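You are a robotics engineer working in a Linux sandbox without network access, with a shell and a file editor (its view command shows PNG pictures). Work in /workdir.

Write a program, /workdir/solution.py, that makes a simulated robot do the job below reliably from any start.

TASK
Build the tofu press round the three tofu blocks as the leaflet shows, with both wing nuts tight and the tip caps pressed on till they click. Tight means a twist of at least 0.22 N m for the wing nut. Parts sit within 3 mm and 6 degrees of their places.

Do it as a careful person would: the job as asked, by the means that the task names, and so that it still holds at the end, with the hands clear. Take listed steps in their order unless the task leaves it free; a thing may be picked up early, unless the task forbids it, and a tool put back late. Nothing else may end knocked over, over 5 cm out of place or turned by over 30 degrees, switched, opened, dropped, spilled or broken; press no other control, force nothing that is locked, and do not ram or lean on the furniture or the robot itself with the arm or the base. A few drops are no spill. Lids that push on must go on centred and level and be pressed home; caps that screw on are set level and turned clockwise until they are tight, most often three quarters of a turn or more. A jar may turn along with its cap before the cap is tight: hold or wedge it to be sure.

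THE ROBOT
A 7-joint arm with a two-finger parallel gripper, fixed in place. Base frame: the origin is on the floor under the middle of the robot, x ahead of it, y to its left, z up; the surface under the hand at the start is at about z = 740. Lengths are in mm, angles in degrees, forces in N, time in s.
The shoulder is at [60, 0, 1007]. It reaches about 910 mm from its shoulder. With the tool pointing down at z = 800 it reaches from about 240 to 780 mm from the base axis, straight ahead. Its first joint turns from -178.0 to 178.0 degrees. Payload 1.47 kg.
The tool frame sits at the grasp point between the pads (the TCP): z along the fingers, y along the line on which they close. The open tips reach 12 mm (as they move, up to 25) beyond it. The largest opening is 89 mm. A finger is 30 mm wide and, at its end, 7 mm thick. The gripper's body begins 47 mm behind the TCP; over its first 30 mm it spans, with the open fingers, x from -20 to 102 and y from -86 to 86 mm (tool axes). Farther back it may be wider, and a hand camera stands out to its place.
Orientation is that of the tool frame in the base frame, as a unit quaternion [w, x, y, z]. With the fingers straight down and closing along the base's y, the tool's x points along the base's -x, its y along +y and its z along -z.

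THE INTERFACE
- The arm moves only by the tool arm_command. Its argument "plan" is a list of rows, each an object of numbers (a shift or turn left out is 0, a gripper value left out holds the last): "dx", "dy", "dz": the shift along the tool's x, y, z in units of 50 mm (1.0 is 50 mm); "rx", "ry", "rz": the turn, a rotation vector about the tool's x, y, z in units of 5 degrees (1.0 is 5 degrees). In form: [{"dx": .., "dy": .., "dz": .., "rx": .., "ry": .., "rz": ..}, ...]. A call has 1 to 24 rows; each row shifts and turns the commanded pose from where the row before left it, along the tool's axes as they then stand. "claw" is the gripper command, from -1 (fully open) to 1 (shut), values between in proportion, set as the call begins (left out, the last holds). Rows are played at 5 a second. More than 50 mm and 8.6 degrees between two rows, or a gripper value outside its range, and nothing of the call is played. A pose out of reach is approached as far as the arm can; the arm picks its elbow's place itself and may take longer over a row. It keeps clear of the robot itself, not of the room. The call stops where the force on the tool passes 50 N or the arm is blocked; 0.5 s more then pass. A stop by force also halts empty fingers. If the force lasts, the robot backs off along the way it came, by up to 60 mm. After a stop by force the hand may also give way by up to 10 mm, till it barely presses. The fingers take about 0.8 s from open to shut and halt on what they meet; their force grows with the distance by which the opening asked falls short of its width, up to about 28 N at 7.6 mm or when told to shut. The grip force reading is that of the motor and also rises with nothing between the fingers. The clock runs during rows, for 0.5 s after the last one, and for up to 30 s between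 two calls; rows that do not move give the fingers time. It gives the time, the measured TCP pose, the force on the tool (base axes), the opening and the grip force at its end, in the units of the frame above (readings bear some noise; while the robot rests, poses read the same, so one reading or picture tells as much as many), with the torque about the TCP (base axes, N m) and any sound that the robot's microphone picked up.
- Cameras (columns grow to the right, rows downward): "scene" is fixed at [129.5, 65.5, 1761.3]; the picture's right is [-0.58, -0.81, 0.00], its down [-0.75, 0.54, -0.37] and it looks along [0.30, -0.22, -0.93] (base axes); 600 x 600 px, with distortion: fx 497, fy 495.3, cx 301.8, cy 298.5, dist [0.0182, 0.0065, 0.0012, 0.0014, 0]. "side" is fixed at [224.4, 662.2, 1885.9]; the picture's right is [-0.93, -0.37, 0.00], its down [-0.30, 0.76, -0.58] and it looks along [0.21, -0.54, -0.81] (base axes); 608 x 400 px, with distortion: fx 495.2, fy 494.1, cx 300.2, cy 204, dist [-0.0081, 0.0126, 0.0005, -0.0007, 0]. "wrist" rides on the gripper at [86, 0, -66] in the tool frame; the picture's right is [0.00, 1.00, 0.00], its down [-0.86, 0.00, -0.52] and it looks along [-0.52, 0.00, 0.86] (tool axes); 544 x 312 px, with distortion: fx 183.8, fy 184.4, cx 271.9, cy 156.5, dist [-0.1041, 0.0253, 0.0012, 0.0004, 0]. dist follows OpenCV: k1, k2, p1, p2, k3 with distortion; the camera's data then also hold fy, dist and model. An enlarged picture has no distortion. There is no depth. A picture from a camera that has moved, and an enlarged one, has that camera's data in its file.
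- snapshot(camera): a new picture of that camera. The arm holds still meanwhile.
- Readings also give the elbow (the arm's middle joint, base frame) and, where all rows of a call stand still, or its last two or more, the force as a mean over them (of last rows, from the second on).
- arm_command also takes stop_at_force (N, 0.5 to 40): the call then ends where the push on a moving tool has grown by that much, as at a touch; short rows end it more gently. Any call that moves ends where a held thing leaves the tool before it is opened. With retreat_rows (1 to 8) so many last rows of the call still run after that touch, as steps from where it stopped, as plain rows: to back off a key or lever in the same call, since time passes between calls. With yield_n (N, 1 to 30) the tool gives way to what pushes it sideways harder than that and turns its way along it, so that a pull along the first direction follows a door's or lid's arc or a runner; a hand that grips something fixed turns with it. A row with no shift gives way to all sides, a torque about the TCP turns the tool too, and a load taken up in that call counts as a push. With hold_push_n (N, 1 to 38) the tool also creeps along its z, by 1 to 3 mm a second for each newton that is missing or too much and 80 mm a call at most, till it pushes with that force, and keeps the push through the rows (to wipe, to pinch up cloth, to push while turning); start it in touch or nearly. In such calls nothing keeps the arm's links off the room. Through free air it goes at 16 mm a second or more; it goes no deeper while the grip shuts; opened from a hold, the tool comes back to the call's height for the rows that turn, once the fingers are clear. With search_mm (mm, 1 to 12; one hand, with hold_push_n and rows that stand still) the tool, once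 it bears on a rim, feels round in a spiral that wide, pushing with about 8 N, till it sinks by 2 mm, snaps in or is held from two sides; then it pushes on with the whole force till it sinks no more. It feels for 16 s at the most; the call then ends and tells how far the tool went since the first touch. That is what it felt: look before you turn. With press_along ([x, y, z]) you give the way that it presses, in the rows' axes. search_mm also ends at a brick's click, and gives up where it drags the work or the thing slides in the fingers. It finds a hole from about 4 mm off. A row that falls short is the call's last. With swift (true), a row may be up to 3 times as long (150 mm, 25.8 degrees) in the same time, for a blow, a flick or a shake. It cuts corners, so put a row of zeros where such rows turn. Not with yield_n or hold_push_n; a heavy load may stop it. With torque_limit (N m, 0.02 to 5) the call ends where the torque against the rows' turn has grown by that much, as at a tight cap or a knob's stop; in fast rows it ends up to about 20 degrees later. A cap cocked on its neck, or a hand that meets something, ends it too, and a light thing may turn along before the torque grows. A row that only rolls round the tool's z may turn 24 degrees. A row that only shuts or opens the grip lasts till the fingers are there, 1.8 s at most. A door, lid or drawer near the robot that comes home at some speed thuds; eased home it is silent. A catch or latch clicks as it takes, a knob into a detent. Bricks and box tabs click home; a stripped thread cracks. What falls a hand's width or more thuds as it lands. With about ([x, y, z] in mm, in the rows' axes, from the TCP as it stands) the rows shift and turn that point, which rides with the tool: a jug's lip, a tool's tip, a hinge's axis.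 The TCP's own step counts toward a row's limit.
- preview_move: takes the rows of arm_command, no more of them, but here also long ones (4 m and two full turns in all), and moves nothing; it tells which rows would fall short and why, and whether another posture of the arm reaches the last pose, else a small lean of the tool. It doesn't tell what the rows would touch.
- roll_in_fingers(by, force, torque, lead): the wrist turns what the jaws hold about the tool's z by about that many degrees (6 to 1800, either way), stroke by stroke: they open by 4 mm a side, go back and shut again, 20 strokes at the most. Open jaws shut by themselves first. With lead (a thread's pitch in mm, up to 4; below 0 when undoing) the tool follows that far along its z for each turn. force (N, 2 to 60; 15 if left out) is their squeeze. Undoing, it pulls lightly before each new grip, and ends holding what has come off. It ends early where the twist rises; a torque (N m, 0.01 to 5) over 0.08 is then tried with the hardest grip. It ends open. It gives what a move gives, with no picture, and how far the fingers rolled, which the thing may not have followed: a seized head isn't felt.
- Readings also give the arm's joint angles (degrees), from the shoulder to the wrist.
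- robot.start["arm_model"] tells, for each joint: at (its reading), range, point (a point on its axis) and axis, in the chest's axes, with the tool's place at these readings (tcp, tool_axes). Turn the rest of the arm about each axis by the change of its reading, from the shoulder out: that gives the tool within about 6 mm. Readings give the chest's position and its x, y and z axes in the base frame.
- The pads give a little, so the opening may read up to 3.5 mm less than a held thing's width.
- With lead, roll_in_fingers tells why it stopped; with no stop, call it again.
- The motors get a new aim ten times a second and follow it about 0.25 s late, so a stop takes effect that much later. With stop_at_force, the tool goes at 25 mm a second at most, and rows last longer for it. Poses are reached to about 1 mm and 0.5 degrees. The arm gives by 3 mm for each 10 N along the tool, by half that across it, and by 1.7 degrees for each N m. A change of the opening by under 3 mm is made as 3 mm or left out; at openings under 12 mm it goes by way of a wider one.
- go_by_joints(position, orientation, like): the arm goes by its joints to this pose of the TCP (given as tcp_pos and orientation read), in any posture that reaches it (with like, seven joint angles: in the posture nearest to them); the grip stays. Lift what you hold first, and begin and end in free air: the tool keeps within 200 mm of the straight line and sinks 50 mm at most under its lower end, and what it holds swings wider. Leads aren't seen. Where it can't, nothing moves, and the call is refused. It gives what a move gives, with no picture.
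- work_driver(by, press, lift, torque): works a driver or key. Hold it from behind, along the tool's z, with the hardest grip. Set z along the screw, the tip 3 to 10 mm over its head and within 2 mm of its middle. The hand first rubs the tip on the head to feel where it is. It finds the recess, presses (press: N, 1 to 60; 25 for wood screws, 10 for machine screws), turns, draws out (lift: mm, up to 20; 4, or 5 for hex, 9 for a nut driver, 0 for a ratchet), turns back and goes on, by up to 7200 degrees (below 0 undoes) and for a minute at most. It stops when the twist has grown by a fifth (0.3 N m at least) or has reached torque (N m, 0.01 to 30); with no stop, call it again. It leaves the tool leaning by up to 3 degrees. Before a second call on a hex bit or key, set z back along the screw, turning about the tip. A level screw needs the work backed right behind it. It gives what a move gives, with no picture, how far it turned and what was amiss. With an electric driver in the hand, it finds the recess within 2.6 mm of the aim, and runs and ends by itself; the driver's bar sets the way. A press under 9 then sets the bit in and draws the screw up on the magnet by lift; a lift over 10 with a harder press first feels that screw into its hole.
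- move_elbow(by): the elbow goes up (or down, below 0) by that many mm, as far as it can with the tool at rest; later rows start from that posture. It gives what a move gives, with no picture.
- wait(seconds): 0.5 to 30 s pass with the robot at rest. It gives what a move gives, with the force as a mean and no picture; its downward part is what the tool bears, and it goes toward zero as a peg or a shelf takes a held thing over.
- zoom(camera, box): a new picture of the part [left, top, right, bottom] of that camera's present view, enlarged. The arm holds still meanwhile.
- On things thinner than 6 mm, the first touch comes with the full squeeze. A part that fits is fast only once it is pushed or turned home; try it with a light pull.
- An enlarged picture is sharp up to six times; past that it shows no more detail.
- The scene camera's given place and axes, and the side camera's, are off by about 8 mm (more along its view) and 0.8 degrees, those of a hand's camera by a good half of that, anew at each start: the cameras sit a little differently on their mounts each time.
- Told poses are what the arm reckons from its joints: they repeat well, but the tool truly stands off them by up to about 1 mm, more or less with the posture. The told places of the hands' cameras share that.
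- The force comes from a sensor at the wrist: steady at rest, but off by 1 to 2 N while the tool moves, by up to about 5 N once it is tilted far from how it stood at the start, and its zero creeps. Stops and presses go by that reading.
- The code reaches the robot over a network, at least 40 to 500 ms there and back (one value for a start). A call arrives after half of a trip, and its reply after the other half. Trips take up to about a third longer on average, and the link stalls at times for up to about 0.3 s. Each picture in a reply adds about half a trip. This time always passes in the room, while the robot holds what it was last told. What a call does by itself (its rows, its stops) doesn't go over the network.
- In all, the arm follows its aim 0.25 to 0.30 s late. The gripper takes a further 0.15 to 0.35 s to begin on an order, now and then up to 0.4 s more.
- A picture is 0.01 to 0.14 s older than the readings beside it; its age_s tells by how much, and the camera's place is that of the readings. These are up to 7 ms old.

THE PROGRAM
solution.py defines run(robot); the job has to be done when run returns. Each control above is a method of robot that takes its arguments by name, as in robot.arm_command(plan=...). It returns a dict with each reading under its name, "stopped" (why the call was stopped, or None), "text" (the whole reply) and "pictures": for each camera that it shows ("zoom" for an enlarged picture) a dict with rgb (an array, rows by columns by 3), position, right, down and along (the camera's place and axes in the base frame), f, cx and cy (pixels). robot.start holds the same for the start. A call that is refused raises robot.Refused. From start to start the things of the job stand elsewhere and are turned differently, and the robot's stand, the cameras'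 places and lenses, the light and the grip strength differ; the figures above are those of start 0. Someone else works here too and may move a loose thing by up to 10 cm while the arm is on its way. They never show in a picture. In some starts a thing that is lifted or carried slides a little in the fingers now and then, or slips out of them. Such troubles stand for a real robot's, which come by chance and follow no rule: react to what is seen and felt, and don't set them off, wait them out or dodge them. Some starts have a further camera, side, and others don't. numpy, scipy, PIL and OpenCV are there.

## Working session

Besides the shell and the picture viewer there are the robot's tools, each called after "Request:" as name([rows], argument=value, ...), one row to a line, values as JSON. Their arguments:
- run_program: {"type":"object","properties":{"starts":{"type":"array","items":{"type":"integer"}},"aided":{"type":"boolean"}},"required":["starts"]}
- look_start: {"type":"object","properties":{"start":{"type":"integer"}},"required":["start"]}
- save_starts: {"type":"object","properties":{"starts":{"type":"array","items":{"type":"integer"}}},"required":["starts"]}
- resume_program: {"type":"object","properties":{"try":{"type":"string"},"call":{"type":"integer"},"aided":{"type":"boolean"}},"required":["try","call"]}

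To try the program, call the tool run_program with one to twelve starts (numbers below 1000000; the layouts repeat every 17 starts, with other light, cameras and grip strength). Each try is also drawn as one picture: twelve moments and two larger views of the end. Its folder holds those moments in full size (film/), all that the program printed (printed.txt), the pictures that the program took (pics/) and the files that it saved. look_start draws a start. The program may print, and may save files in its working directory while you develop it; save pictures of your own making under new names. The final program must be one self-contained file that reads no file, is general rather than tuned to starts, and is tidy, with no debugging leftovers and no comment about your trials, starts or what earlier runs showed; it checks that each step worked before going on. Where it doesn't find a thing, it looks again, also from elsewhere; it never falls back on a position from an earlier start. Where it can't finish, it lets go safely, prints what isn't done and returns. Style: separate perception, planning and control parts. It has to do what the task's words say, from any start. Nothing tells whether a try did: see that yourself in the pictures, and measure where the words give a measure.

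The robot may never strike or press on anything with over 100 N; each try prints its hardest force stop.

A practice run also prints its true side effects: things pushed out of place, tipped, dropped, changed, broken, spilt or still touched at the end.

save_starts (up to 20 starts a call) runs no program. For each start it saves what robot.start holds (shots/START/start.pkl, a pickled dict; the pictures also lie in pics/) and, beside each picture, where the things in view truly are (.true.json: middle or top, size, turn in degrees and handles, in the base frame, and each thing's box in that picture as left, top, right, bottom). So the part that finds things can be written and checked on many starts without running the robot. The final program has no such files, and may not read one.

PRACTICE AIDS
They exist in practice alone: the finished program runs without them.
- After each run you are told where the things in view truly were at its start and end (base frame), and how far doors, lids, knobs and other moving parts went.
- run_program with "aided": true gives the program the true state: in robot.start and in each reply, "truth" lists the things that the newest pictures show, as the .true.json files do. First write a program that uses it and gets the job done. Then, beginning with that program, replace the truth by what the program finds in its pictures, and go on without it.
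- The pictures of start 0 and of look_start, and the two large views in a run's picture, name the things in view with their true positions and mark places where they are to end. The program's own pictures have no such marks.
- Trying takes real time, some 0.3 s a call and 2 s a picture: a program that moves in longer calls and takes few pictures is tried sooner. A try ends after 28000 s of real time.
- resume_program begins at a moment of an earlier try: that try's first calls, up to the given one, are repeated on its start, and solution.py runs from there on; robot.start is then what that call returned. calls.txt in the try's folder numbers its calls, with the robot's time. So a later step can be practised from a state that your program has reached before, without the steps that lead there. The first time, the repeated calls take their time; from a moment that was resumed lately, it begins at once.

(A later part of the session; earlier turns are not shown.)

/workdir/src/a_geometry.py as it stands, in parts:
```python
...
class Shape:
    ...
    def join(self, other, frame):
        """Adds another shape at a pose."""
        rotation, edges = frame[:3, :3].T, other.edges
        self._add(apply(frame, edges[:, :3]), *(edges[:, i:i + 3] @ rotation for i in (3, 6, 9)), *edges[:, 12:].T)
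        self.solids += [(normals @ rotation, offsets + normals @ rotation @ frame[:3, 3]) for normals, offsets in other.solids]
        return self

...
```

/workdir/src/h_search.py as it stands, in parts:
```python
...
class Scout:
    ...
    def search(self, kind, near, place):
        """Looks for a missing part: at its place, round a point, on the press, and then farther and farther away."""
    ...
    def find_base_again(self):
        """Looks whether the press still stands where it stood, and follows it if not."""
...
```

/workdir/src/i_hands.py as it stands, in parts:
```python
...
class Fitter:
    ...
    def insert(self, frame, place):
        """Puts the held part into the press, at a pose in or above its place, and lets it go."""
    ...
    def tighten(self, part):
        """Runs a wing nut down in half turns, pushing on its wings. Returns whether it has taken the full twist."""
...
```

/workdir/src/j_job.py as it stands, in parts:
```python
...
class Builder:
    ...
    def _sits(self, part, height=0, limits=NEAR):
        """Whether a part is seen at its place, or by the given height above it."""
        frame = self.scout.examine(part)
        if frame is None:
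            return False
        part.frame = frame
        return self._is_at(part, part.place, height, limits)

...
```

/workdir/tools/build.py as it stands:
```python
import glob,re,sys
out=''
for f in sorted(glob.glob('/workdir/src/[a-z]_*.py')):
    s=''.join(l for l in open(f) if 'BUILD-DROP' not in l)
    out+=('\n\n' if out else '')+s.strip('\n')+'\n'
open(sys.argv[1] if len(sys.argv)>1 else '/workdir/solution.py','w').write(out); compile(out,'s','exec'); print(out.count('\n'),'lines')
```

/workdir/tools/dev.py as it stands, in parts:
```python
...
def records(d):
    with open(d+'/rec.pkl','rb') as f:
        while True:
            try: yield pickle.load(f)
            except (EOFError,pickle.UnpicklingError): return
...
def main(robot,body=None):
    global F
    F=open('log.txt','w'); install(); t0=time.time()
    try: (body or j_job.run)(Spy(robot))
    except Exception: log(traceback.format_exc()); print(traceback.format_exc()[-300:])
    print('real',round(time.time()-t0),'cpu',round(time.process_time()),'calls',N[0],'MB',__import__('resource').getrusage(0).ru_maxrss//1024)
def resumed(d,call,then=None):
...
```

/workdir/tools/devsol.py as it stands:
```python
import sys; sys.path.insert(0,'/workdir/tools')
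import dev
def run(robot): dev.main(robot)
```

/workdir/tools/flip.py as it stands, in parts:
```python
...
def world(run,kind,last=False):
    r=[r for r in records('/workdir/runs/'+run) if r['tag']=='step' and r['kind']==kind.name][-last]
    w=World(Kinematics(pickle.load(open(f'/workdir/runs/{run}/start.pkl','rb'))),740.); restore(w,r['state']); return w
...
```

```bash
cd /workdir && cat src/f_grasp.py
```

```text
from e_plan import *  # BUILD-DROP

# ======================================================================================
# Planning: how to take a part so that it can be built in, or at least be put down better
# ======================================================================================

SPREADS, RELEASE, LIFT = (14.0, 7.0), 9.0, 25.0
FORK, FORK_PLAY = 12.5, 15.0


@dataclass(eq=False)
class Grasp:
    """A part's pose in the tool frame, the width between the fingers, and how poor the hold is."""

    load: np.ndarray
    width: float
    cost: float = 0.0

    def standoff(self, kind):
        """How far the tool has to back off till the part is out from between the fingers."""
        points = apply(self.load, kind.shape.skin)
        return tip_depth(self.width) + 10 - points[np.abs(points[:, 0]) < PAD_HALF_WIDTH + 4, 2].min(initial=15)


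@functools.lru_cache(maxsize=None)
def grasps_of(kind):
    """All grasps that put enough of the pads on a part."""
    found = []
    for rank, hold in enumerate(kind.holds):
        options, sides = [], (1, -1) if hold.axis is Z and not kind.reversible else (1,)
        for side, quarter, pitch in itertools.product(sides, range(4), (0, 5, 10, 15, 20, 30, 45, 60, 70, 75, 80, 85)):
            approach = turn(hold.axis, 90 * quarter + pitch) @ np.roll(hold.axis, 1)
            axes = np.column_stack([side * np.cross(hold.axis, approach), side * hold.axis, approach])
            face = hold.face @ axes
            for aside, depth in itertools.product({s * o for o in hold.offsets for s in (-1, 1)}, hold.depths):
                strip = face[np.abs(face[:, 0] - aside) < PAD_HALF_WIDTH - 2]
                if len(strip):
                    tip = strip[:, 2].min() + depth
                    patch = strip[(strip[:, 2] < tip) & (strip[:, 2] > tip - PAD_LENGTH)]
                    options.append((patch, depth, pose((-aside, -face[0, 1], tip_depth(hold.width) - tip), axes.T)))
        most = max(len(option[0]) for option in options)
        for patch, depth, load in options:
            if len(patch) >= min(0.35 * most, 30) and not gripper_shape(hold.width + 4).touches(apply(load, kind.shape.skin), 1):
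                cost = 2 * rank + 2 * (1 - len(patch) / most) + 8 / depth + abs(patch[:, 0].mean()) / 25
                found.append(Grasp(load, hold.width, cost + abs(patch[:, 0].mean() + load[0, 3]) / 8))
    return found


@functools.lru_cache(maxsize=None)
def stands_of(kind, rank):
    """For each way in which a part can lie in one of its rests: its rotation, its height and its foot's bounds."""
    stands = []
    for level in (turn_between(up, Z) for up in kind.ups(kind.rests[rank])):
        corners = kind.shape.corners @ level.T
        foot = corners[corners[:, 2] < corners[:, 2].min() + 1, :2]
        stands.append((level, kind.below(level), np.maximum([-foot.min(0), foot.max(0)], 1)))
    return stands


@functools.lru_cache(maxsize=None)
def release_of(kind, grasp, rank):
    """The pose over a level face from which a held part settles most surely into one of its rests, and a cost.

    To keep the hand off the ground, the part may be let go tilted, short of tipping, or a little above it.
    """
    best, hand = (None, np.inf), apply(inverse(grasp.load), np.vstack([gripper_shape(grasp.width).corners, -185 * Z]))
    for level, height, foot in stands_of(kind, rank):
        closing, approach = grasp.load[1:3, :3] @ level.T
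        axis = unit(np.cross(Z, approach)) if approach[2] > -0.999 else closing
        barrier = np.hypot(height, foot.min(0).max() if kind.on_post else foot.min()) - height
        for share in (0, 0.15, 0.3, -0.3, 0.5, -0.5, 0.7, 0.88) if approach[2] < 0.6 else ():
            toward = np.cross(axis, Z)[:2] * np.copysign(1, share)
            tipping = np.arctan2((np.where(toward > 0, foot[1], foot[0]) / (np.abs(toward) + 1e-6)).min(), height)
            rotation = turn(axis, share * np.degrees(tipping)) @ level
            under = -hand @ rotation[2]
            middle = max(kind.below(rotation), under[:-1].max() + 1.5, under[-1] + Relief.WRIST_RADIUS + 12)
            risk, tilt = (middle - height) / barrier, angle_between(rotation @ grasp.load[2, :3], -Z)
            if risk < 2.5 and middle < kind.below(rotation) + 4 and tilt / 12 + risk + 4 * share ** 2 < best[1]:
                best = pose(middle * Z, rotation), tilt / 12 + risk + 4 * share ** 2
    return best


def alike(kind, frame, spins):
    """The poses that are as good as the given one."""
    return frame @ _turns_alike(kind, spins)


@functools.lru_cache(maxsize=None)
def _turns_alike(kind, spins):
    return np.array([twin @ pose(rotation=turn(Z, a)) for twin in kind.twins() for a in range(0, 180, 15 if spins else 180)])


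class GraspPlanner:
    """Plans the handling of one part in the world as it stands."""

    def __init__(self, world, part, margin=1.0):
        self.world, self.part, self.kind = world, part, part.kind
        self.relief = Relief(world, margin, part)

    def _costs(self, tools, width):
        """For each tool pose, a cost for leaning and for a twisted wrist; infinite where it is clearly out."""
        tilt = np.degrees(np.arccos(np.clip(-tools[:, 2, 2], -1, 1)))
        outward = self.world.kinematics.outward(tools[:, :3, 3])
        twist = np.arccos(np.clip((outward * unit(np.cross(Z, tools[:, :3, 1]))).sum(1), -1, 1))
        possible = (tilt < 92) & self.world.kinematics.may_reach(tools)
        possible[possible] = self.relief.clears(tools[possible], gripper_shape(width).corners)
        return np.where(possible, tilt / 15 + (twist / 2.2) ** 4 / 3, np.inf)

    def has_room(self, tool, width, opening):
        """Whether the hand can come to a pose along its fingers and work them there."""
        steps = ((0, width), (0, opening), (10, opening), (22, opening), (35, opening))
        return all(self.relief.clears(tool @ pose(-back * Z), gripper_shape(at).hull) for back, at in steps)

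    def _reaches(self, tool, rise):
        return all(self.relief.reaches(at) for at in (shifted(tool, rise * Z), tool, tool @ pose(-35 * Z)))

    def _put(self, grasp, frames, rise):
        """The best of some poses at which the held part can be set down, or None."""
        tools = np.reshape(frames, (-1, 4, 4)) @ inverse(grasp.load)
        roomy = (i for i in by_cost(self._costs(tools, grasp.width))
                 if self.has_room(tools[i], grasp.width, grasp.width + RELEASE))
        return next((frames[i] for i in itertools.islice(roomy, 12) if self._reaches(tools[i], rise)), None)

    def insertion(self, grasp, place):
        """The pose at which the held part goes into its place in the press, or None."""
        kind, goal = self.kind, self.world.base @ place
        frames = (self._put(grasp, alike(kind, shifted(goal, height * Z), kind.on_post), kind.entry + 4 - height)
                  for height in kind.slides)
        return next((frame for frame in frames if frame is not None), None)

    def _spots(self):
        """A few roomy spots on the mats, in easy reach."""
        world, radius = self.world, self.kind.radius
        room = MAT.shape.bounds[1] - min(radius, 60) - 3
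        spots = np.vstack([apply(frame, grid(spaced(-room[0], room[0], 15), spaced(-room[1], room[1], 15), [5]))
                           for _, frame in world.mats])
        clearance = np.min([shape.distance(apply(inverse(frame), spots + 5 * Z))
                            for shape, frame in world.things(self.part) + world.fixtures], 0)
        reach = np.linalg.norm((spots - world.kinematics.shoulder)[:, :2], axis=1)
        chosen = []
        for i in np.argsort(0.1 * np.abs(reach - 540) - np.minimum(clearance, 75)):
            if clearance[i] > min(radius, 40) and all(np.linalg.norm(spots[i] - other) > 70 for other in chosen):
                chosen.append(spots[i])
        return chosen[:6]

    def staging(self, grasp, rank):
        """A pose on a free spot from which the held part settles into one of its rests, or None."""
        frame = release_of(self.kind, grasp, rank)[0]
        if frame is None:
            return None
        return self._put(grasp, [pose(spot, turn(Z, yaw)) @ frame for spot in self._spots for yaw in range(0, 360, 30)], LIFT)

    def _approaches(self, skews):
        """The tool poses for all grasps, each also askew by pairs of angles; their grasps' indices and costs."""
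        grasps, found = grasps_of(self.kind), []
        holds, widths = np.array([inverse(grasp.load) for grasp in grasps]), np.array([grasp.width for grasp in grasps])
        starts = alike(self.kind, self.kind.squared(self.part.frame), self.kind.round)
        for start, width, (tip, spin) in itertools.product(starts, np.unique(widths), skews):
            chosen = np.flatnonzero(widths == width)
            tools = start @ holds[chosen]
            pivots = tools[:, :3, 3] + 18 * tools[:, :3, 2]
            tools[:, :3, :3] = turn(Z, spin) @ turn(np.cross(Z, tools[0, :3, 1]), tip) @ tools[:, :3, :3]
            tools[:, :3, 3] = pivots - 18 * tools[:, :3, 2]
            costs = self._costs(tools, width) + [grasps[i].cost for i in chosen] + abs(tip) / 3 + abs(spin) / 6
            for tried in self.world.grasps_tried:
                askew = 2 - tools[:, :3, 2] @ tried[:3, 2] - np.abs(tools[:, :3, 1] @ tried[:3, 1])
                costs += 1.5 * np.exp(-((tools[:, :3, 3] - tried[:3, 3]) ** 2).sum(1) / 150 - askew / 0.05)
            found.append([values[np.isfinite(costs)] for values in (tools, chosen, costs)])
        return [np.concatenate(values) for values in zip(*found)]

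    def _search(self, approaches, spread, rank, place):
        """The best approach whose grasp lets the part be set down in a rest or, with no rank given, be built in."""
        kind, grasps, (tools, chosen, costs) = self.kind, grasps_of(self.kind), approaches
        if rank is None:
            put, axes = functools.partial(self.insertion, place=place), np.array([grasp.load[:3, :3] for grasp in grasps])
            tilt = np.degrees(np.arccos(np.clip(-axes[:, 2] @ kind.ups(Z).T, -1, 1))).min(1)
            costs = costs + np.where((tilt < 92) & (np.abs(axes[:, 1, 2]) < 0.3), tilt / 12, np.inf)[chosen]
        else:
            put = functools.partial(self.staging, rank=rank)
            costs = costs + np.array([release_of(kind, grasp, rank)[1] for grasp in grasps])[chosen]
        put, tries = functools.lru_cache(maxsize=None)(put), 0
        for i in by_cost(costs)[:4000]:
            tool, grasp = tools[i], grasps[chosen[i]]
            points = apply(inverse(tool) @ self.part.frame, kind.shape.skin)
            between = (np.abs(points[:, 0]) < PAD_HALF_WIDTH + 2) & (points[:, 2] < tip_depth(grasp.width) + 1)
            opening = min(WIDEST, 2 * np.abs(points[between, 1]).max(initial=grasp.width / 2) + spread)
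            if self.has_room(tool, grasp.width, opening + 2) and put(grasp) is not None:
                if self._reaches(tool, LIFT):
                    return tool, grasp, opening
                tries += 1
                if tries > 200:
                    break
        return None

    def pick(self, place):
        """A tool pose, grasp and opening with which the part can be built in, or else be set down more handily.

        Where the fingers can't come square to it, they may tip or spin it a little as they close.
        """
        kind = self.kind
        ranks = [None, *range(kind.resting(self.part.frame) + 1)]
        angles = [side * angle for angle in (8, 14, 20, 25) for side in (-1, 1)]
        for skews in ([(0, 0)], [(angle, 0) for angle in angles] + [(0, angle) for angle in angles if kind.radius < 40]):
            approaches = self._approaches(skews)
            for rank, spread in itertools.product(ranks, SPREADS):
                plan = self._search(approaches, spread, rank, place)
                if plan:
                    return plan
        return None

    def wrench(self):
        """A tool pose with the fingers as a fork over the wings of a nut, and how far it can turn clockwise from there."""
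        frame = self.part.frame
        position = frame[:3, 3] + (tip_depth(FORK) + 5.2) * Z
        bearing = heading(self.world.kinematics.outward(position))
        for last in bearing - np.array([100, 130, 70, 160, 40]):
            angle = (heading(frame[:3, 0]) - last - 20) % 180 + 20
            tools = [pose(position, pointing_down(yaw)) for yaw in np.linspace(last, last + 200, 13)]
            if all(self.relief.clears(tool, gripper_shape(FORK).corners) for tool in tools) and all(map(self.relief.reaches, tools[::6])):
                return pose(position, pointing_down(last + angle)), angle
        return None

    def push(self):
        """A tool pose that has the shut fingers' tips on top of the part, or None."""
        frame = self.part.frame
        top = frame[:3, 3] + (self.kind.shape.bounds[1, 2] + tip_depth(0)) * Z
        tools = np.array([pose(top, pointing_down(heading(self.world.base[:3, 0]) + yaw)) for yaw in range(0, 360, 30)])
        return next((tools[i] for i in by_cost(self._costs(tools, 0))
                     if self.has_room(tools[i], 0, 0) and self._reaches(tools[i], LIFT)), None)


def by_cost(costs):
    """The indices of the finite costs, the least first."""
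    return np.argsort(costs, kind="stable")[:np.isfinite(costs).sum()]
```

```bash
cd /workdir && cat > tools/fork.py <<'E'
import sys,re,glob
for d in sorted(sum([glob.glob(f'/workdir/runs/{p}*') for p in sys.argv[2:]],[])):
    L=open(d+'/log.txt').read().split('\n')
    for i,l in enumerate(L):
        if l.startswith(' tight True'):
            j=max(k for k in range(i) if 'claw' in L[k]); o=[]
            for x in L[j:i]:
                m=re.search(r'#\d+ (\w+) .* T(\S+) w(\S+) g(\S+)',x)
                if m: o.append(f"{'!' if 'torque grew' in x else '~' if 'left the' in x else ''}{m[3]}"+(f"/{float(m[4]):.0f}/{m[2]}".replace('0.','.') if float(m[4])>2 else ''))
            print(d[-3:],o[0],'..',' '.join(o[-int(sys.argv[1]):]))
E
python tools/fork.py 26 028 029_start132 025_start122 025_start123
```

```text
122 13.0 .. 13.7 13.0 13.0 13.0 13.7 13.3 13.0 13.0 13.0 13.7 13.3 13.0 13.0 13.0 13.7 !10.1/6/.2 10.4/8/.23 10.8/8/.26 11.2/10/.3 11.2/10/.3 11.5/10/.32 11.5/11/.29 11.5/11/.34 11.5/10/.31 ~13.0 13.0
122 11.9 .. 13.0 13.0 11.9 11.9 11.9 13.0 13.0 11.9 11.9 11.9 13.0 13.7/3/.09 11.9 11.9 11.9 !10.4/7/.22 10.8/8/.26 11.2/9/.28 11.2/9/.32 11.2/10/.28 11.5/10/.33 11.5/10/.3 11.5/10/.34 11.5/11/.31 ~12.2 12.2
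123 12.4 .. 12.4 12.4 !12.8 12.4 12.0 12.0 12.0 12.0 12.0 12.8 13.7/3/.1 12.4 12.4 12.4 12.4 12.4 13.2 22.3 12.4 12.4 12.4 13.2 13.2/28/.9 13.7/17/.5 ~12.8 12.4
123 12.4 .. 12.4 12.4 12.4 13.2 12.8 12.4 12.4 12.4 13.2 13.2 12.4 12.4 12.4 !10.0/6/.2 10.3/7/.23 10.8/8/.24 10.8/8/.29 11.2/9/.3 11.5/9/.31 11.2/10/.29 11.5/10/.33 11.5/11/.3 12.0/11/.37 12.0/10/.33 ~12.4 12.4
124 12.4 .. 12.4 12.8 12.8 12.4 12.4 12.4 12.8 12.8 12.4 12.4 12.4 12.8 13.6/4/.05 12.4 12.4 12.4 !12.4/5/.11 ~19.2 12.4 12.4 12.8 11.6/10/.28 12.0/11/.32 11.6/11/.3 ~12.8 12.8
124 12.4 .. 12.4 12.8 12.8 12.4 12.4 12.4 12.8 12.8 12.4 12.4 12.4 12.4 13.2/2/.04 12.4 12.4 12.4 !10.0/8/.21 ~22.4 12.0 12.8 13.6/3/.06 11.6/10/.26 12.0/11/.32 12.0/10/.29 ~12.8 12.8
125 12.9 .. 12.9 12.9 12.9 13.1 13.1 12.9 12.9 12.9 13.1 !13.6 12.4 12.4 12.4 12.4 12.9 13.6/2/.08 13.6 13.1 13.1 13.6/2/.08 16.3 21.6 13.6/17/.56 13.6/17/.54 ~18.9 12.0
125 12.9 .. 13.1 !12.9 12.9 12.9 12.9 12.9 12.9 13.1 14.7 12.0 12.0 12.9 13.6/3/.11 16.3 13.1 12.9/15/.51 13.1/2/.05 12.9/17/.53 13.1/2/.1 22.3 13.6/18/.58 14.5/4/.13 13.6/17/.58 13.6/17/.53 ~22.3 12.4
126 12.8 .. 13.1 12.8 12.8 12.8 13.1 9.3/5/.13 ~12.5 12.5 12.5 !12.8 ~12.8 12.8 12.8 12.8 13.1 22.4 12.5 12.5 12.5 12.5 12.8 13.4/3/.09 14.1/16/.53 13.4/24/.73 ~12.5 12.5
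126 12.8 .. 12.8 12.8 12.8 13.1 12.8 12.8 12.8 13.1 13.1 12.8 12.8 12.8 13.1 13.1 12.8 12.8 12.8 13.1 !16.3 12.8 12.8 12.8 11.5/10/.32 11.5/10/.31 ~12.8 12.8
127 12.9 .. 14.8/3/.11 ~12.9 13.7 13.3 13.7 !14.8/3/.1 15.2/4/.13 15.2/4/.16 15.6/4/.18 15.6/5/.19 16.0/6/.21 16.4/6/.23 ~15.2 12.1 12.9 13.7/2/.06 14.4/4/.14 15.2/5/.2 13.7/21/.64 14.0/2/.05 14.8/4/.1 15.6/5/.17 16.0/21/.63 15.6/21/.64 ~12.5 12.5
127 12.9 .. ~12.9 13.7 13.7 13.7 14.4/3/.07 12.9 12.9 12.9 !13.3 14.0 14.8/3/.08 15.2/4/.12 15.6/5/.18 16.0/5/.19 16.4/5/.21 16.4/6/.22 ~16.4 12.5 13.3 14.0/4/.07 14.8/5/.15 15.6/6/.21 14.0/21/.63 13.7/21/.62 ~21.8 12.1
128 12.0 .. 12.3 12.3 12.0 12.0 12.0 12.3 12.3 12.0 12.0 12.0 12.3 13.3/3/.07 12.0 12.0 12.0 !12.0 12.7 13.7/3/.07 11.2/8/.21 11.6/9/.26 12.0/10/.29 12.0/9/.26 12.3/11/.3 12.3/10/.28 ~12.7 12.7
128 12.7 .. 12.7 13.3 13.3 12.7 12.7 12.7 13.3 13.3 12.7 12.7 12.7 13.3 13.7 12.7 12.7 12.7 !10.4/8/.18 10.8/7/.2 11.2/8/.21 11.2/9/.25 11.6/10/.28 11.6/9/.26 12.0/10/.3 11.6/10/.28 ~12.3 12.3
129 12.4 .. 12.4 12.8 12.8 12.4 12.4 12.4 12.8 12.8 12.4 12.4 12.4 12.8 13.2/2/.06 12.4 12.4 12.4 !12.8 10.0/8/.26 10.4/9/.29 10.4/10/.3 10.8/10/.32 10.8/10/.3 11.2/11/.36 11.2/11/.34 ~12.4 12.4
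129 12.0 .. 12.0 12.0 12.0 12.8 12.8 12.0 12.0 12.0 12.8 13.2 12.0 12.0 12.0 !12.0 12.4 13.2/2/.09 10.4/7/.22 11.2/8/.26 11.2/8/.29 11.6/9/.31 11.6/10/.34 11.6/9/.31 12.0/10/.36 12.0/10/.33 ~12.4 12.4
132 12.7 .. 12.7 13.7 13.1 12.7 12.7 12.7 !14.4/2/.08 14.8/4/.14 15.2/4/.17 15.2/4/.17 15.6/4/.19 16.0/5/.21 16.0/6/.23 16.3/6/.25 ~16.0 12.7 12.7 13.7 14.4/3/.09 15.2/4/.15 16.0/5/.23 14.4/21/.67 14.4/20/.68 ~22.4 12.0 12.0
132 12.7 .. 12.7 13.7 13.1 12.7 12.7 12.7 !13.7 14.4/3/.09 15.2/3/.14 15.2/4/.16 15.6/5/.18 15.6/5/.2 16.0/5/.23 16.3/6/.24 14.4 ~12.7 12.7 13.1 14.1/3/.09 14.8/3/.15 16.0/6/.23 14.1/20/.66 13.7/20/.66 ~22.0 12.3 12.3
```

```bash
cd /workdir && python - <<'E'
import sys; sys.path.insert(0,'/workdir/tools')
from dev import *
print([(r['kind'],r['call']) for r in records('runs/029_start132') if r['tag']=='step'][-4:])
E
cat > solution.py <<'E'
import sys; sys.path.insert(0,'/workdir/tools')
import dev
from dev import *
def then(b):
    nut=next(p for p in b.world.parts if p.kind is NUT and p.place is not None)
    b.fitter.TIGHT=1.5
    b._sits(nut); b.fitter.tighten(nut); b._sits(nut); b.scout.find_base_again(); print(b.arm.sounds)
CALL=[r['call'] for r in records('/workdir/runs/029_start132') if r['tag']=='step'][-3]
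def run(robot): dev.main(robot,dev.resumed('029_start132',CALL,then))
E
```

```text
[('wing nut', 692), ('wing nut', 811), ('tip cap', 930), ('tip cap', 992)]
```

Request:
resume_program(try="029_start132", call=811)

```text
start 132: the program ran to its end; ended at 1272 s after 68 calls; force stops 0; side effects: none; picture: runs/030_start132/film.png
truly, at the start (base frame, mm): tofu press base middle [393.0, 432.0, 815.0], turned 40.0 degrees; drain plate middle [559.0, 275.0, 755.0], turned -43.0 degrees; tofu block middle [686.0, 366.0, 765.0], turned -109.0 degrees; tofu block middle [795.0, 258.0, 765.0], turned 64.0 degrees; tofu block middle [719.0, 278.0, 771.0], turned 165.0 degrees; long wall middle [209.0, 654.0, 780.0], turned -48.0 degrees; short wall middle [121.0, 573.0, 780.0], turned -48.0 degrees; long wall middle [254.0, 694.0, 780.0], turned -48.0 degrees; short wall middle [165.0, 613.0, 780.0], turned -48.0 degrees; press block middle [683.0, 132.0, 764.0], turned 56.0 degrees; cross bar middle [48.0, 494.0, 751.0], turned 132.0 degrees; nylon washer middle [520.0, 39.0, 751.0], turned 43.0 degrees; nylon washer middle [558.0, 183.0, 754.0], turned 52.0 degrees; wing nut middle [590.0, 71.0, 760.0], turned -132.0 degrees; tip cap middle [432.0, 206.0, 758.0], turned -178.0 degrees; wing nut middle [410.0, 122.0, 749.0], turned -43.0 degrees
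truly, at the end (base frame, mm): tofu press base middle [393.0, 432.0, 815.0], turned 40.0 degrees; drain plate middle [392.0, 431.0, 761.0], turned 40.0 degrees; tofu block middle [367.0, 411.0, 787.0], turned -140.0 degrees; tofu block middle [417.0, 453.0, 787.0], turned -140.0 degrees; tofu block middle [393.0, 433.0, 787.0], turned -140.0 degrees; long wall middle [414.0, 406.0, 786.0], turned -140.0 degrees; short wall middle [348.0, 394.0, 786.0], turned -50.0 degrees; long wall middle [370.0, 458.0, 786.0], turned -140.0 degrees; short wall middle [437.0, 469.0, 786.0], turned -50.0 degrees; press block middle [393.0, 433.0, 824.0], turned 40.0 degrees; cross bar middle [392.0, 432.0, 846.0], turned 40.0 degrees; nylon washer middle [317.0, 369.0, 856.0], turned 68.0 degrees; nylon washer middle [468.0, 495.0, 856.0], turned 85.0 degrees; wing nut middle [590.0, 71.0, 760.0], turned -132.0 degrees; tip cap middle [432.0, 206.0, 758.0], turned -178.0 degrees; wing nut middle [318.0, 369.0, 870.0], turned -135.0 degrees

real 179 cpu 11 calls 879 MB 198
```

```bash
cd /workdir && d=$(ls -d runs/*_start132 | tail -1); grep -oE ' T\S+ w\S+ g\S+|heard.*|^ (examine|follow|tight).*' $d/log.txt | tr -d '\n' | cut -c1-2200
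```

```text
 T0.02 w88.7 g0.0 T0.01 w88.7 g0.0 T0.06 w88.7 g0.1 T0.06 w88.7 g0.1 examine wing nut 0.67 d[-0.16 -0.42 -0.16] a0.5 T0.05 w12.3 g0.0 T0.02 w12.3 g0.1 T0.02 w12.3 g0.1 T0.01 w12.3 g0.0 T0.14 w14.4 g3.4 T0.19 w15.2 g5.1 T0.67 w15.2 g20.8 T0.71 w15.2 g20.4 T0.72 w15.2 g20.7 T0.74 w15.2 g21.1 T0.75 w15.2 g20.8 T0.77 w16.0 g20.6 T0.81 w16.7 g20.7 T0.79 w16.7 g21.4 T0.81 w17.7 g20.9 T0.81 w18.1 g20.7 T0.84 w18.8 g20.7 T0.88 w19.2 g20.5 T0.86 w19.6 g20.9 T0.91 w20.3 g20.8 T0.9 w20.7 g21.1 T0.9 w21.7 g20.9 T0.96 w22.0 g21.0 T1.03 w22.4 g20.9 T0.97 w23.2 g21.1 T1.0 w23.6 g21.0 T1.02 w23.9 g20.8 T1.11 w24.3 g21.2 T1.07 w25.3 g21.0 T1.11 w25.6 g20.6 T1.12 w26.4 g21.4 T1.17 w26.8 g20.6 T1.22 w27.2 g21.2 T0.0 w12.3 g0.0 T0.02 w12.3 g0.4 T0.01 w12.3 g0.1 T0.01 w12.3 g0.1 tight False T0.03 w12.3 g0.1 T0.02 w88.7 g0.0 T0.05 w88.7 g0.0 T0.01 w88.7 g0.0 T0.01 w88.7 g0.1 examine wing nut 0.68 d[-0.16  0.04  0.24] a0.9 T0.07 w88.7 g0.0 T0.08 w88.7 g0.0 T0.01 w88.7 g0.0 T0.03 w88.7 g0.2 T0.01 w88.7 g0.1 T0.02 w88.7 g0.1 follow 0.65 d[-0.29 -0.2   0.27] r[ 0.    0.   -0.23]
```

```bash
cd /workdir && python tools/build.py && cp solution.py fallback_solution.py && cp tools/devsol.py solution.py; df -h /workdir | tail -1; du -sh runs
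```

```text
2361 lines
/dev/vda        252G   11G   71G  13% /
8.6G	runs
```

Request:
run_program(starts=[136,137,138,139,140,141])

```text
start 136: the program ran to its end; ended at 1709 s after 997 calls; force stops 0; side effects: none; picture: runs/031_start136/film.png
truly, at the start (base frame, mm): tofu press base middle [543.0, -77.0, 815.0], turned 3.0 degrees; drain plate middle [488.0, -255.0, 755.0], turned -90.0 degrees; tofu block middle [594.0, -314.0, 771.0], turned 104.0 degrees; tofu block middle [750.0, -271.0, 761.0], turned -149.0 degrees; tofu block middle [604.0, -460.0, 761.0], turned -114.0 degrees; long wall middle [513.0, 210.0, 780.0], turned -88.0 degrees; short wall middle [393.0, 206.0, 780.0], turned -88.0 degrees; long wall middle [573.0, 213.0, 780.0], turned -88.0 degrees; short wall middle [453.0, 208.0, 780.0], turned -88.0 degrees; press block middle [422.0, -466.0, 762.0], turned 142.0 degrees; cross bar middle [300.0, 175.0, 760.0], turned 107.0 degrees; nylon washer middle [445.0, -342.0, 754.0], turned 37.0 degrees; nylon washer middle [299.0, -349.0, 754.0], turned 161.0 degrees; wing nut middle [303.0, -450.0, 752.0], turned 85.0 degrees; tip cap middle [326.0, -268.0, 758.0], turned 117.0 degrees; wing nut middle [391.0, -278.0, 760.0], turned 176.0 degrees
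truly, at the end (base frame, mm): tofu press base middle [543.0, -77.0, 815.0], turned 3.0 degrees; drain plate middle [542.0, -77.0, 761.0], turned 3.0 degrees; tofu block middle [543.0, -77.0, 787.0], turned -177.0 degrees; tofu block middle [575.0, -76.0, 787.0], turned 3.0 degrees; tofu block middle [510.0, -79.0, 787.0], turned 3.0 degrees; long wall middle [545.0, -111.0, 786.0], turned -177.0 degrees; short wall middle [485.0, -81.0, 786.0], turned 93.0 degrees; long wall middle [541.0, -43.0, 786.0], turned -177.0 degrees; short wall middle [601.0, -74.0, 786.0], turned 93.0 degrees; press block middle [543.0, -77.0, 824.0], turned -177.0 degrees; cross bar middle [542.0, -77.0, 846.0], turned 3.0 degrees; nylon washer middle [640.0, -71.0, 856.0], turned 74.0 degrees; nylon washer middle [445.0, -83.0, 856.0], turned -150.0 degrees; wing nut middle [641.0, -72.0, 870.0], turned 66.0 degrees; tip cap middle [445.0, -83.0, 890.0], turned 148.0 degrees; wing nut middle [445.0, -83.0, 870.0], turned -126.0 degrees
The press is built: both wing nuts are tight and both caps have clicked on.
real 2777 cpu 133 calls 997 MB 454

start 137: the program ran to its end; ended at 1686 s after 1113 calls; force stops 0; side effects: none; picture: runs/031_start137/film.png
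truly, at the start (base frame, mm): tofu press base middle [490.0, 409.0, 815.0], turned 143.0 degrees; drain plate middle [580.0, 209.0, 755.0], turned -136.0 degrees; tofu block middle [677.0, 301.0, 771.0], turned 82.0 degrees; tofu block middle [768.0, 280.0, 761.0], turned -143.0 degrees; tofu block middle [704.0, 228.0, 771.0], turned 150.0 degrees; long wall middle [248.0, 640.0, 780.0], turned -37.0 degrees; short wall middle [177.0, 544.0, 780.0], turned -37.0 degrees; long wall middle [284.0, 688.0, 780.0], turned -37.0 degrees; short wall middle [213.0, 592.0, 780.0], turned -37.0 degrees; press block middle [730.0, 81.0, 766.0], turned 81.0 degrees; cross bar middle [201.0, 432.0, 761.0], turned 159.0 degrees; nylon washer middle [467.0, 100.0, 754.0], turned 170.0 degrees; nylon washer middle [532.0, 76.0, 754.0], turned -125.0 degrees; wing nut middle [682.0, 11.0, 760.0], turned 126.0 degrees; tip cap middle [649.0, -35.0, 758.0], turned -94.0 degrees; wing nut middle [569.0, 103.0, 760.0], turned 115.0 degrees
truly, at the end (base frame, mm): tofu press base middle [489.0, 410.0, 815.0], turned 143.0 degrees; drain plate middle [489.0, 410.0, 761.0], turned 143.0 degrees; tofu block middle [516.0, 391.0, 787.0], turned 143.0 degrees; tofu block middle [462.0, 431.0, 787.0], turned 143.0 degrees; tofu block middle [489.0, 411.0, 787.0], turned 143.0 degrees; long wall middle [510.0, 437.0, 786.0], turned 143.0 degrees; short wall middle [536.0, 375.0, 786.0], turned -127.0 degrees; long wall middle [469.0, 383.0, 786.0], turned 143.0 degrees; short wall middle [443.0, 445.0, 786.0], turned -127.0 degrees; press block middle [489.0, 410.0, 824.0], turned -37.0 degrees; cross bar middle [489.0, 410.0, 846.0], turned -37.0 degrees; nylon washer middle [568.0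, 351.0, 856.0], turned -170.0 degrees; nylon washer middle [411.0, 469.0, 856.0], turned -91.0 degrees; wing nut middle [411.0, 469.0, 870.0], turned 116.0 degrees; tip cap middle [411.0, 469.0, 890.0], turned -37.0 degrees; wing nut middle [568.0, 351.0, 870.0], turned 120.0 degrees
The press is built: both wing nuts are tight and both caps have clicked on.
real 2677 cpu 128 calls 1113 MB 369

start 138: the program ran to its end; ended at 662 s after 416 calls; force stops 0; side effects: none; picture: runs/031_start138/film.png
truly, at the start (base frame, mm): tofu press base middle [425.0, -18.0, 815.0], turned -11.0 degrees; drain plate middle [407.0, -199.0, 755.0], turned 159.0 degrees; tofu block middle [535.0, -215.0, 771.0], turned 70.0 degrees; tofu block middle [539.0, -306.0, 771.0], turned -18.0 degrees; tofu block middle [673.0, -302.0, 761.0], turned 113.0 degrees; long wall middle [468.0, 295.0, 780.0], turned -79.0 degrees; short wall middle [350.0, 272.0, 780.0], turned -79.0 degrees; long wall middle [527.0, 307.0, 780.0], turned -79.0 degrees; short wall middle [409.0, 284.0, 780.0], turned -79.0 degrees; press block middle [438.0, -378.0, 766.0], turned 0.0 degrees; cross bar middle [291.0, 260.0, 764.0], turned -79.0 degrees; nylon washer middle [239.0, -200.0, 751.0], turned 161.0 degrees; nylon washer middle [421.0, -300.0, 754.0], turned -53.0 degrees; wing nut middle [341.0, -465.0, 750.0], turned 114.0 degrees; tip cap middle [295.0, -283.0, 758.0], turned -103.0 degrees; wing nut middle [249.0, -449.0, 752.0], turned -71.0 degrees
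truly, at the end (base frame, mm): tofu press base middle [425.0, -18.0, 815.0], turned -11.0 degrees; drain plate middle [425.0, -18.0, 761.0], turned 169.0 degrees; tofu block middle [425.0, -18.0, 787.0], turned 169.0 degrees; tofu block middle [457.0, -24.0, 787.0], turned -11.0 degrees; tofu block middle [673.0, -302.0, 761.0], turned 113.0 degrees; long wall middle [468.0, 295.0, 780.0], turned -79.0 degrees; short wall middle [350.0, 272.0, 780.0], turned -79.0 degrees; long wall middle [527.0, 307.0, 780.0], turned -79.0 degrees; short wall middle [409.0, 284.0, 780.0], turned -79.0 degrees; press block middle [438.0, -378.0, 766.0], turned 0.0 degrees; cross bar middle [291.0, 260.0, 764.0], turned -79.0 degrees; nylon washer middle [239.0, -200.0, 751.0], turned 162.0 degrees; nylon washer middle [421.0, -300.0, 754.0], turned -53.0 degrees; wing nut middle [341.0, -465.0, 750.0], turned 114.0 degrees; tip cap middle [295.0, -283.0, 758.0], turned -103.0 degrees; wing nut middle [249.0, -449.0, 752.0], turned -71.0 degrees
Stopped: there is no clear way. Not built in: tofu block, long wall, long wall, short wall, short wall, press block, cross bar, nylon washer, nylon washer, wing nut, wing nut, tip cap, tip cap.
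real 842 cpu 94 calls 416 MB 448

start 139: the program ran to its end; ended at 1918 s after 1111 calls; force stops 0; side effects: none; picture: runs/031_start139/film.png
truly, at the start (base frame, mm): tofu press base middle [517.0, 364.0, 815.0], turned -38.0 degrees; drain plate middle [653.0, 175.0, 755.0], turned -45.0 degrees; tofu block middle [738.0, 259.0, 771.0], turned -53.0 degrees; tofu block middle [747.0, 190.0, 771.0], turned -45.0 degrees; tofu block middle [881.0, 182.0, 761.0], turned -45.0 degrees; long wall middle [279.0, 599.0, 780.0], turned -37.0 degrees; short wall middle [206.0, 504.0, 780.0], turned -37.0 degrees; long wall middle [315.0, 647.0, 780.0], turned -37.0 degrees; short wall middle [242.0, 551.0, 780.0], turned -37.0 degrees; press block middle [789.0, 58.0, 766.0], turned -145.0 degrees; cross bar middle [170.0, 456.0, 764.0], turned -37.0 degrees; nylon washer middle [740.0, -45.0, 744.0], turned -42.0 degrees; nylon washer middle [491.0, 55.0, 751.0], turned 83.0 degrees; wing nut middle [568.0, 67.0, 760.0], turned -45.0 degrees; tip cap middle [630.0, -68.0, 758.0], turned 126.0 degrees; wing nut middle [677.0, 15.0, 760.0], turned -96.0 degrees
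truly, at the end (base frame, mm): tofu press base middle [517.0, 364.0, 815.0], turned -38.0 degrees; drain plate middle [517.0, 363.0, 761.0], turned -38.0 degrees; tofu block middle [543.0, 344.0, 787.0], turned 142.0 degrees; tofu block middle [517.0, 363.0, 787.0], turned -37.0 degrees; tofu block middle [490.0, 383.0, 787.0], turned -37.0 degrees; long wall middle [538.0, 390.0, 786.0], turned 142.0 degrees; short wall middle [563.0, 327.0, 786.0], turned -128.0 degrees; long wall middle [496.0, 336.0, 786.0], turned 142.0 degrees; short wall middle [471.0, 398.0, 786.0], turned -127.0 degrees; press block middle [518.0, 363.0, 824.0], turned 142.0 degrees; cross bar middle [517.0, 364.0, 846.0], turned 142.0 degrees; nylon washer middle [438.0, 423.0, 856.0], turned 21.0 degrees; nylon washer middle [594.0, 303.0, 856.0], turned 52.0 degrees; wing nut middle [594.0, 304.0, 870.0], turned -69.0 degrees; tip cap middle [439.0, 423.0, 890.0], turned 176.0 degrees; wing nut middle [439.0, 423.0, 870.0], turned -54.0 degrees
The press is built: both wing nuts are tight and both caps have clicked on.
real 2945 cpu 143 calls 1111 MB 460

start 140: the program ran to its end; ended at 1569 s after 1015 calls; force stops 0; side effects: none; picture: runs/031_start140/film.png
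truly, at the start (base frame, mm): tofu press base middle [536.0, 278.0, 815.0], turned 77.0 degrees; drain plate middle [667.0, 94.0, 755.0], turned -45.0 degrees; tofu block middle [868.0, 296.0, 761.0], turned 98.0 degrees; tofu block middle [824.0, 50.0, 771.0], turned -175.0 degrees; tofu block middle [742.0, 230.0, 766.0], turned 106.0 degrees; long wall middle [328.0, 503.0, 780.0], turned -58.0 degrees; short wall middle [227.0, 439.0, 780.0], turned -58.0 degrees; long wall middle [379.0, 535.0, 780.0], turned -58.0 degrees; short wall middle [277.0, 471.0, 780.0], turned -58.0 degrees; press block middle [781.0, -30.0, 766.0], turned -31.0 degrees; cross bar middle [152.0, 362.0, 752.0], turned -56.0 degrees; nylon washer middle [585.0, 84.0, 754.0], turned 31.0 degrees; nylon washer middle [494.0, -7.0, 754.0], turned -14.0 degrees; wing nut middle [661.0, 6.0, 760.0], turned -128.0 degrees; tip cap middle [653.0, -69.0, 758.0], turned 116.0 degrees; wing nut middle [563.0, -71.0, 760.0], turned 81.0 degrees
truly, at the end (base frame, mm): tofu press base middle [536.0, 278.0, 815.0], turned 77.0 degrees; drain plate middle [536.0, 278.0, 761.0], turned 78.0 degrees; tofu block middle [543.0, 311.0, 787.0], turned -103.0 degrees; tofu block middle [529.0, 247.0, 787.0], turned 78.0 degrees; tofu block middle [536.0, 278.0, 787.0], turned 77.0 degrees; long wall middle [569.0, 271.0, 786.0], turned -103.0 degrees; short wall middle [523.0, 222.0, 786.0], turned 167.0 degrees; long wall middle [503.0, 286.0, 786.0], turned -103.0 degrees; short wall middle [549.0, 335.0, 786.0], turned 167.0 degrees; press block middle [536.0, 278.0, 824.0], turned 77.0 degrees; cross bar middle [536.0, 277.0, 846.0], turned -103.0 degrees; nylon washer middle [557.0, 374.0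, 856.0], turned 63.0 degrees; nylon washer middle [515.0, 182.0, 856.0], turned 2.0 degrees; wing nut middle [558.0, 374.0, 870.0], turned -69.0 degrees; tip cap middle [515.0, 183.0, 890.0], turned 157.0 degrees; wing nut middle [515.0, 183.0, 870.0], turned 115.0 degrees
The press is built: both wing nuts are tight and both caps have clicked on.
real 2486 cpu 137 calls 1015 MB 453

start 141: the program ran to its end; ended at 1637 s after 975 calls; force stops 0; side effects: none; picture: runs/031_start141/film.png
truly, at the start (base frame, mm): tofu press base middle [533.0, -25.0, 815.0], turned 127.0 degrees; drain plate middle [488.0, -255.0, 755.0], turned -90.0 degrees; tofu block middle [607.0, -230.0, 771.0], turned -179.0 degrees; tofu block middle [624.0, -318.0, 769.0], turned 129.0 degrees; tofu block middle [506.0, -372.0, 771.0], turned -43.0 degrees; long wall middle [538.0, 309.0, 780.0], turned -95.0 degrees; short wall middle [419.0, 320.0, 780.0], turned -95.0 degrees; long wall middle [598.0, 303.0, 780.0], turned -95.0 degrees; short wall middle [479.0, 314.0, 780.0], turned -95.0 degrees; press block middle [411.0, -412.0, 766.0], turned -56.0 degrees; cross bar middle [359.0, 326.0, 764.0], turned -95.0 degrees; nylon washer middle [368.0, -213.0, 754.0], turned 143.0 degrees; nylon washer middle [289.0, -326.0, 751.0], turned -114.0 degrees; wing nut middle [316.0, -234.0, 760.0], turned -40.0 degrees; tip cap middle [430.0, -247.0, 758.0], turned 85.0 degrees; wing nut middle [391.0, -289.0, 760.0], turned -10.0 degrees
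truly, at the end (base frame, mm): tofu press base middle [533.0, -25.0, 815.0], turned 127.0 degrees; drain plate middle [533.0, -24.0, 761.0], turned -53.0 degrees; tofu block middle [554.0, -52.0, 787.0], turned -52.0 degrees; tofu block middle [514.0, 1.0, 787.0], turned -53.0 degrees; tofu block middle [533.0, -24.0, 787.0], turned -53.0 degrees; long wall middle [560.0, -4.0, 786.0], turned 127.0 degrees; short wall middle [568.0, -71.0, 786.0], turned -143.0 degrees; long wall middle [506.0, -45.0, 786.0], turned 127.0 degrees; short wall middle [497.0, 22.0, 786.0], turned -143.0 degrees; press block middle [534.0, -25.0, 824.0], turned -53.0 degrees; cross bar middle [533.0, -24.0, 846.0], turned 127.0 degrees; nylon washer middle [593.0, -103.0, 856.0], turned 166.0 degrees; nylon washer middle [475.0, 54.0, 856.0], turned -115.0 degrees; wing nut middle [592.0, -103.0, 870.0], turned 66.0 degrees; tip cap middle [592.0, -103.0, 890.0], turned 113.0 degrees; wing nut middle [474.0, 53.0, 870.0], turned 81.0 degrees
The press is built: both wing nuts are tight and both caps have clicked on.
real 2707 cpu 143 calls 975 MB 450
```

```bash
cd /workdir && python tools/sb.py 031; cat > tools/feel.sh <<'E'
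for d in /workdir/runs/$1*; do echo -n "${d: -3} "; grep ' feel ' $d/log.txt | awk '{for(i=1;i<=NF;i++) if($i=="calls" && $(i+1)>2) printf "%s:%s ", $3, $(i+1)}'; echo; done
E
bash tools/feel.sh 031
```

```text
031_136 
031_137 |C stage@989
031_138 |T noway@245x14
031_139 |T moved@136x2 stage@298x2
031_140 |T noway@131 stage@256 |X refused@539
031_141 
136 wall:8 cap:3 
137 wall:8 wall:11 wall:8 wall:11 bar:8 bar:17 bar:14 
138 
139 bar:8 bar:3 
140 
141 wall:4 
```

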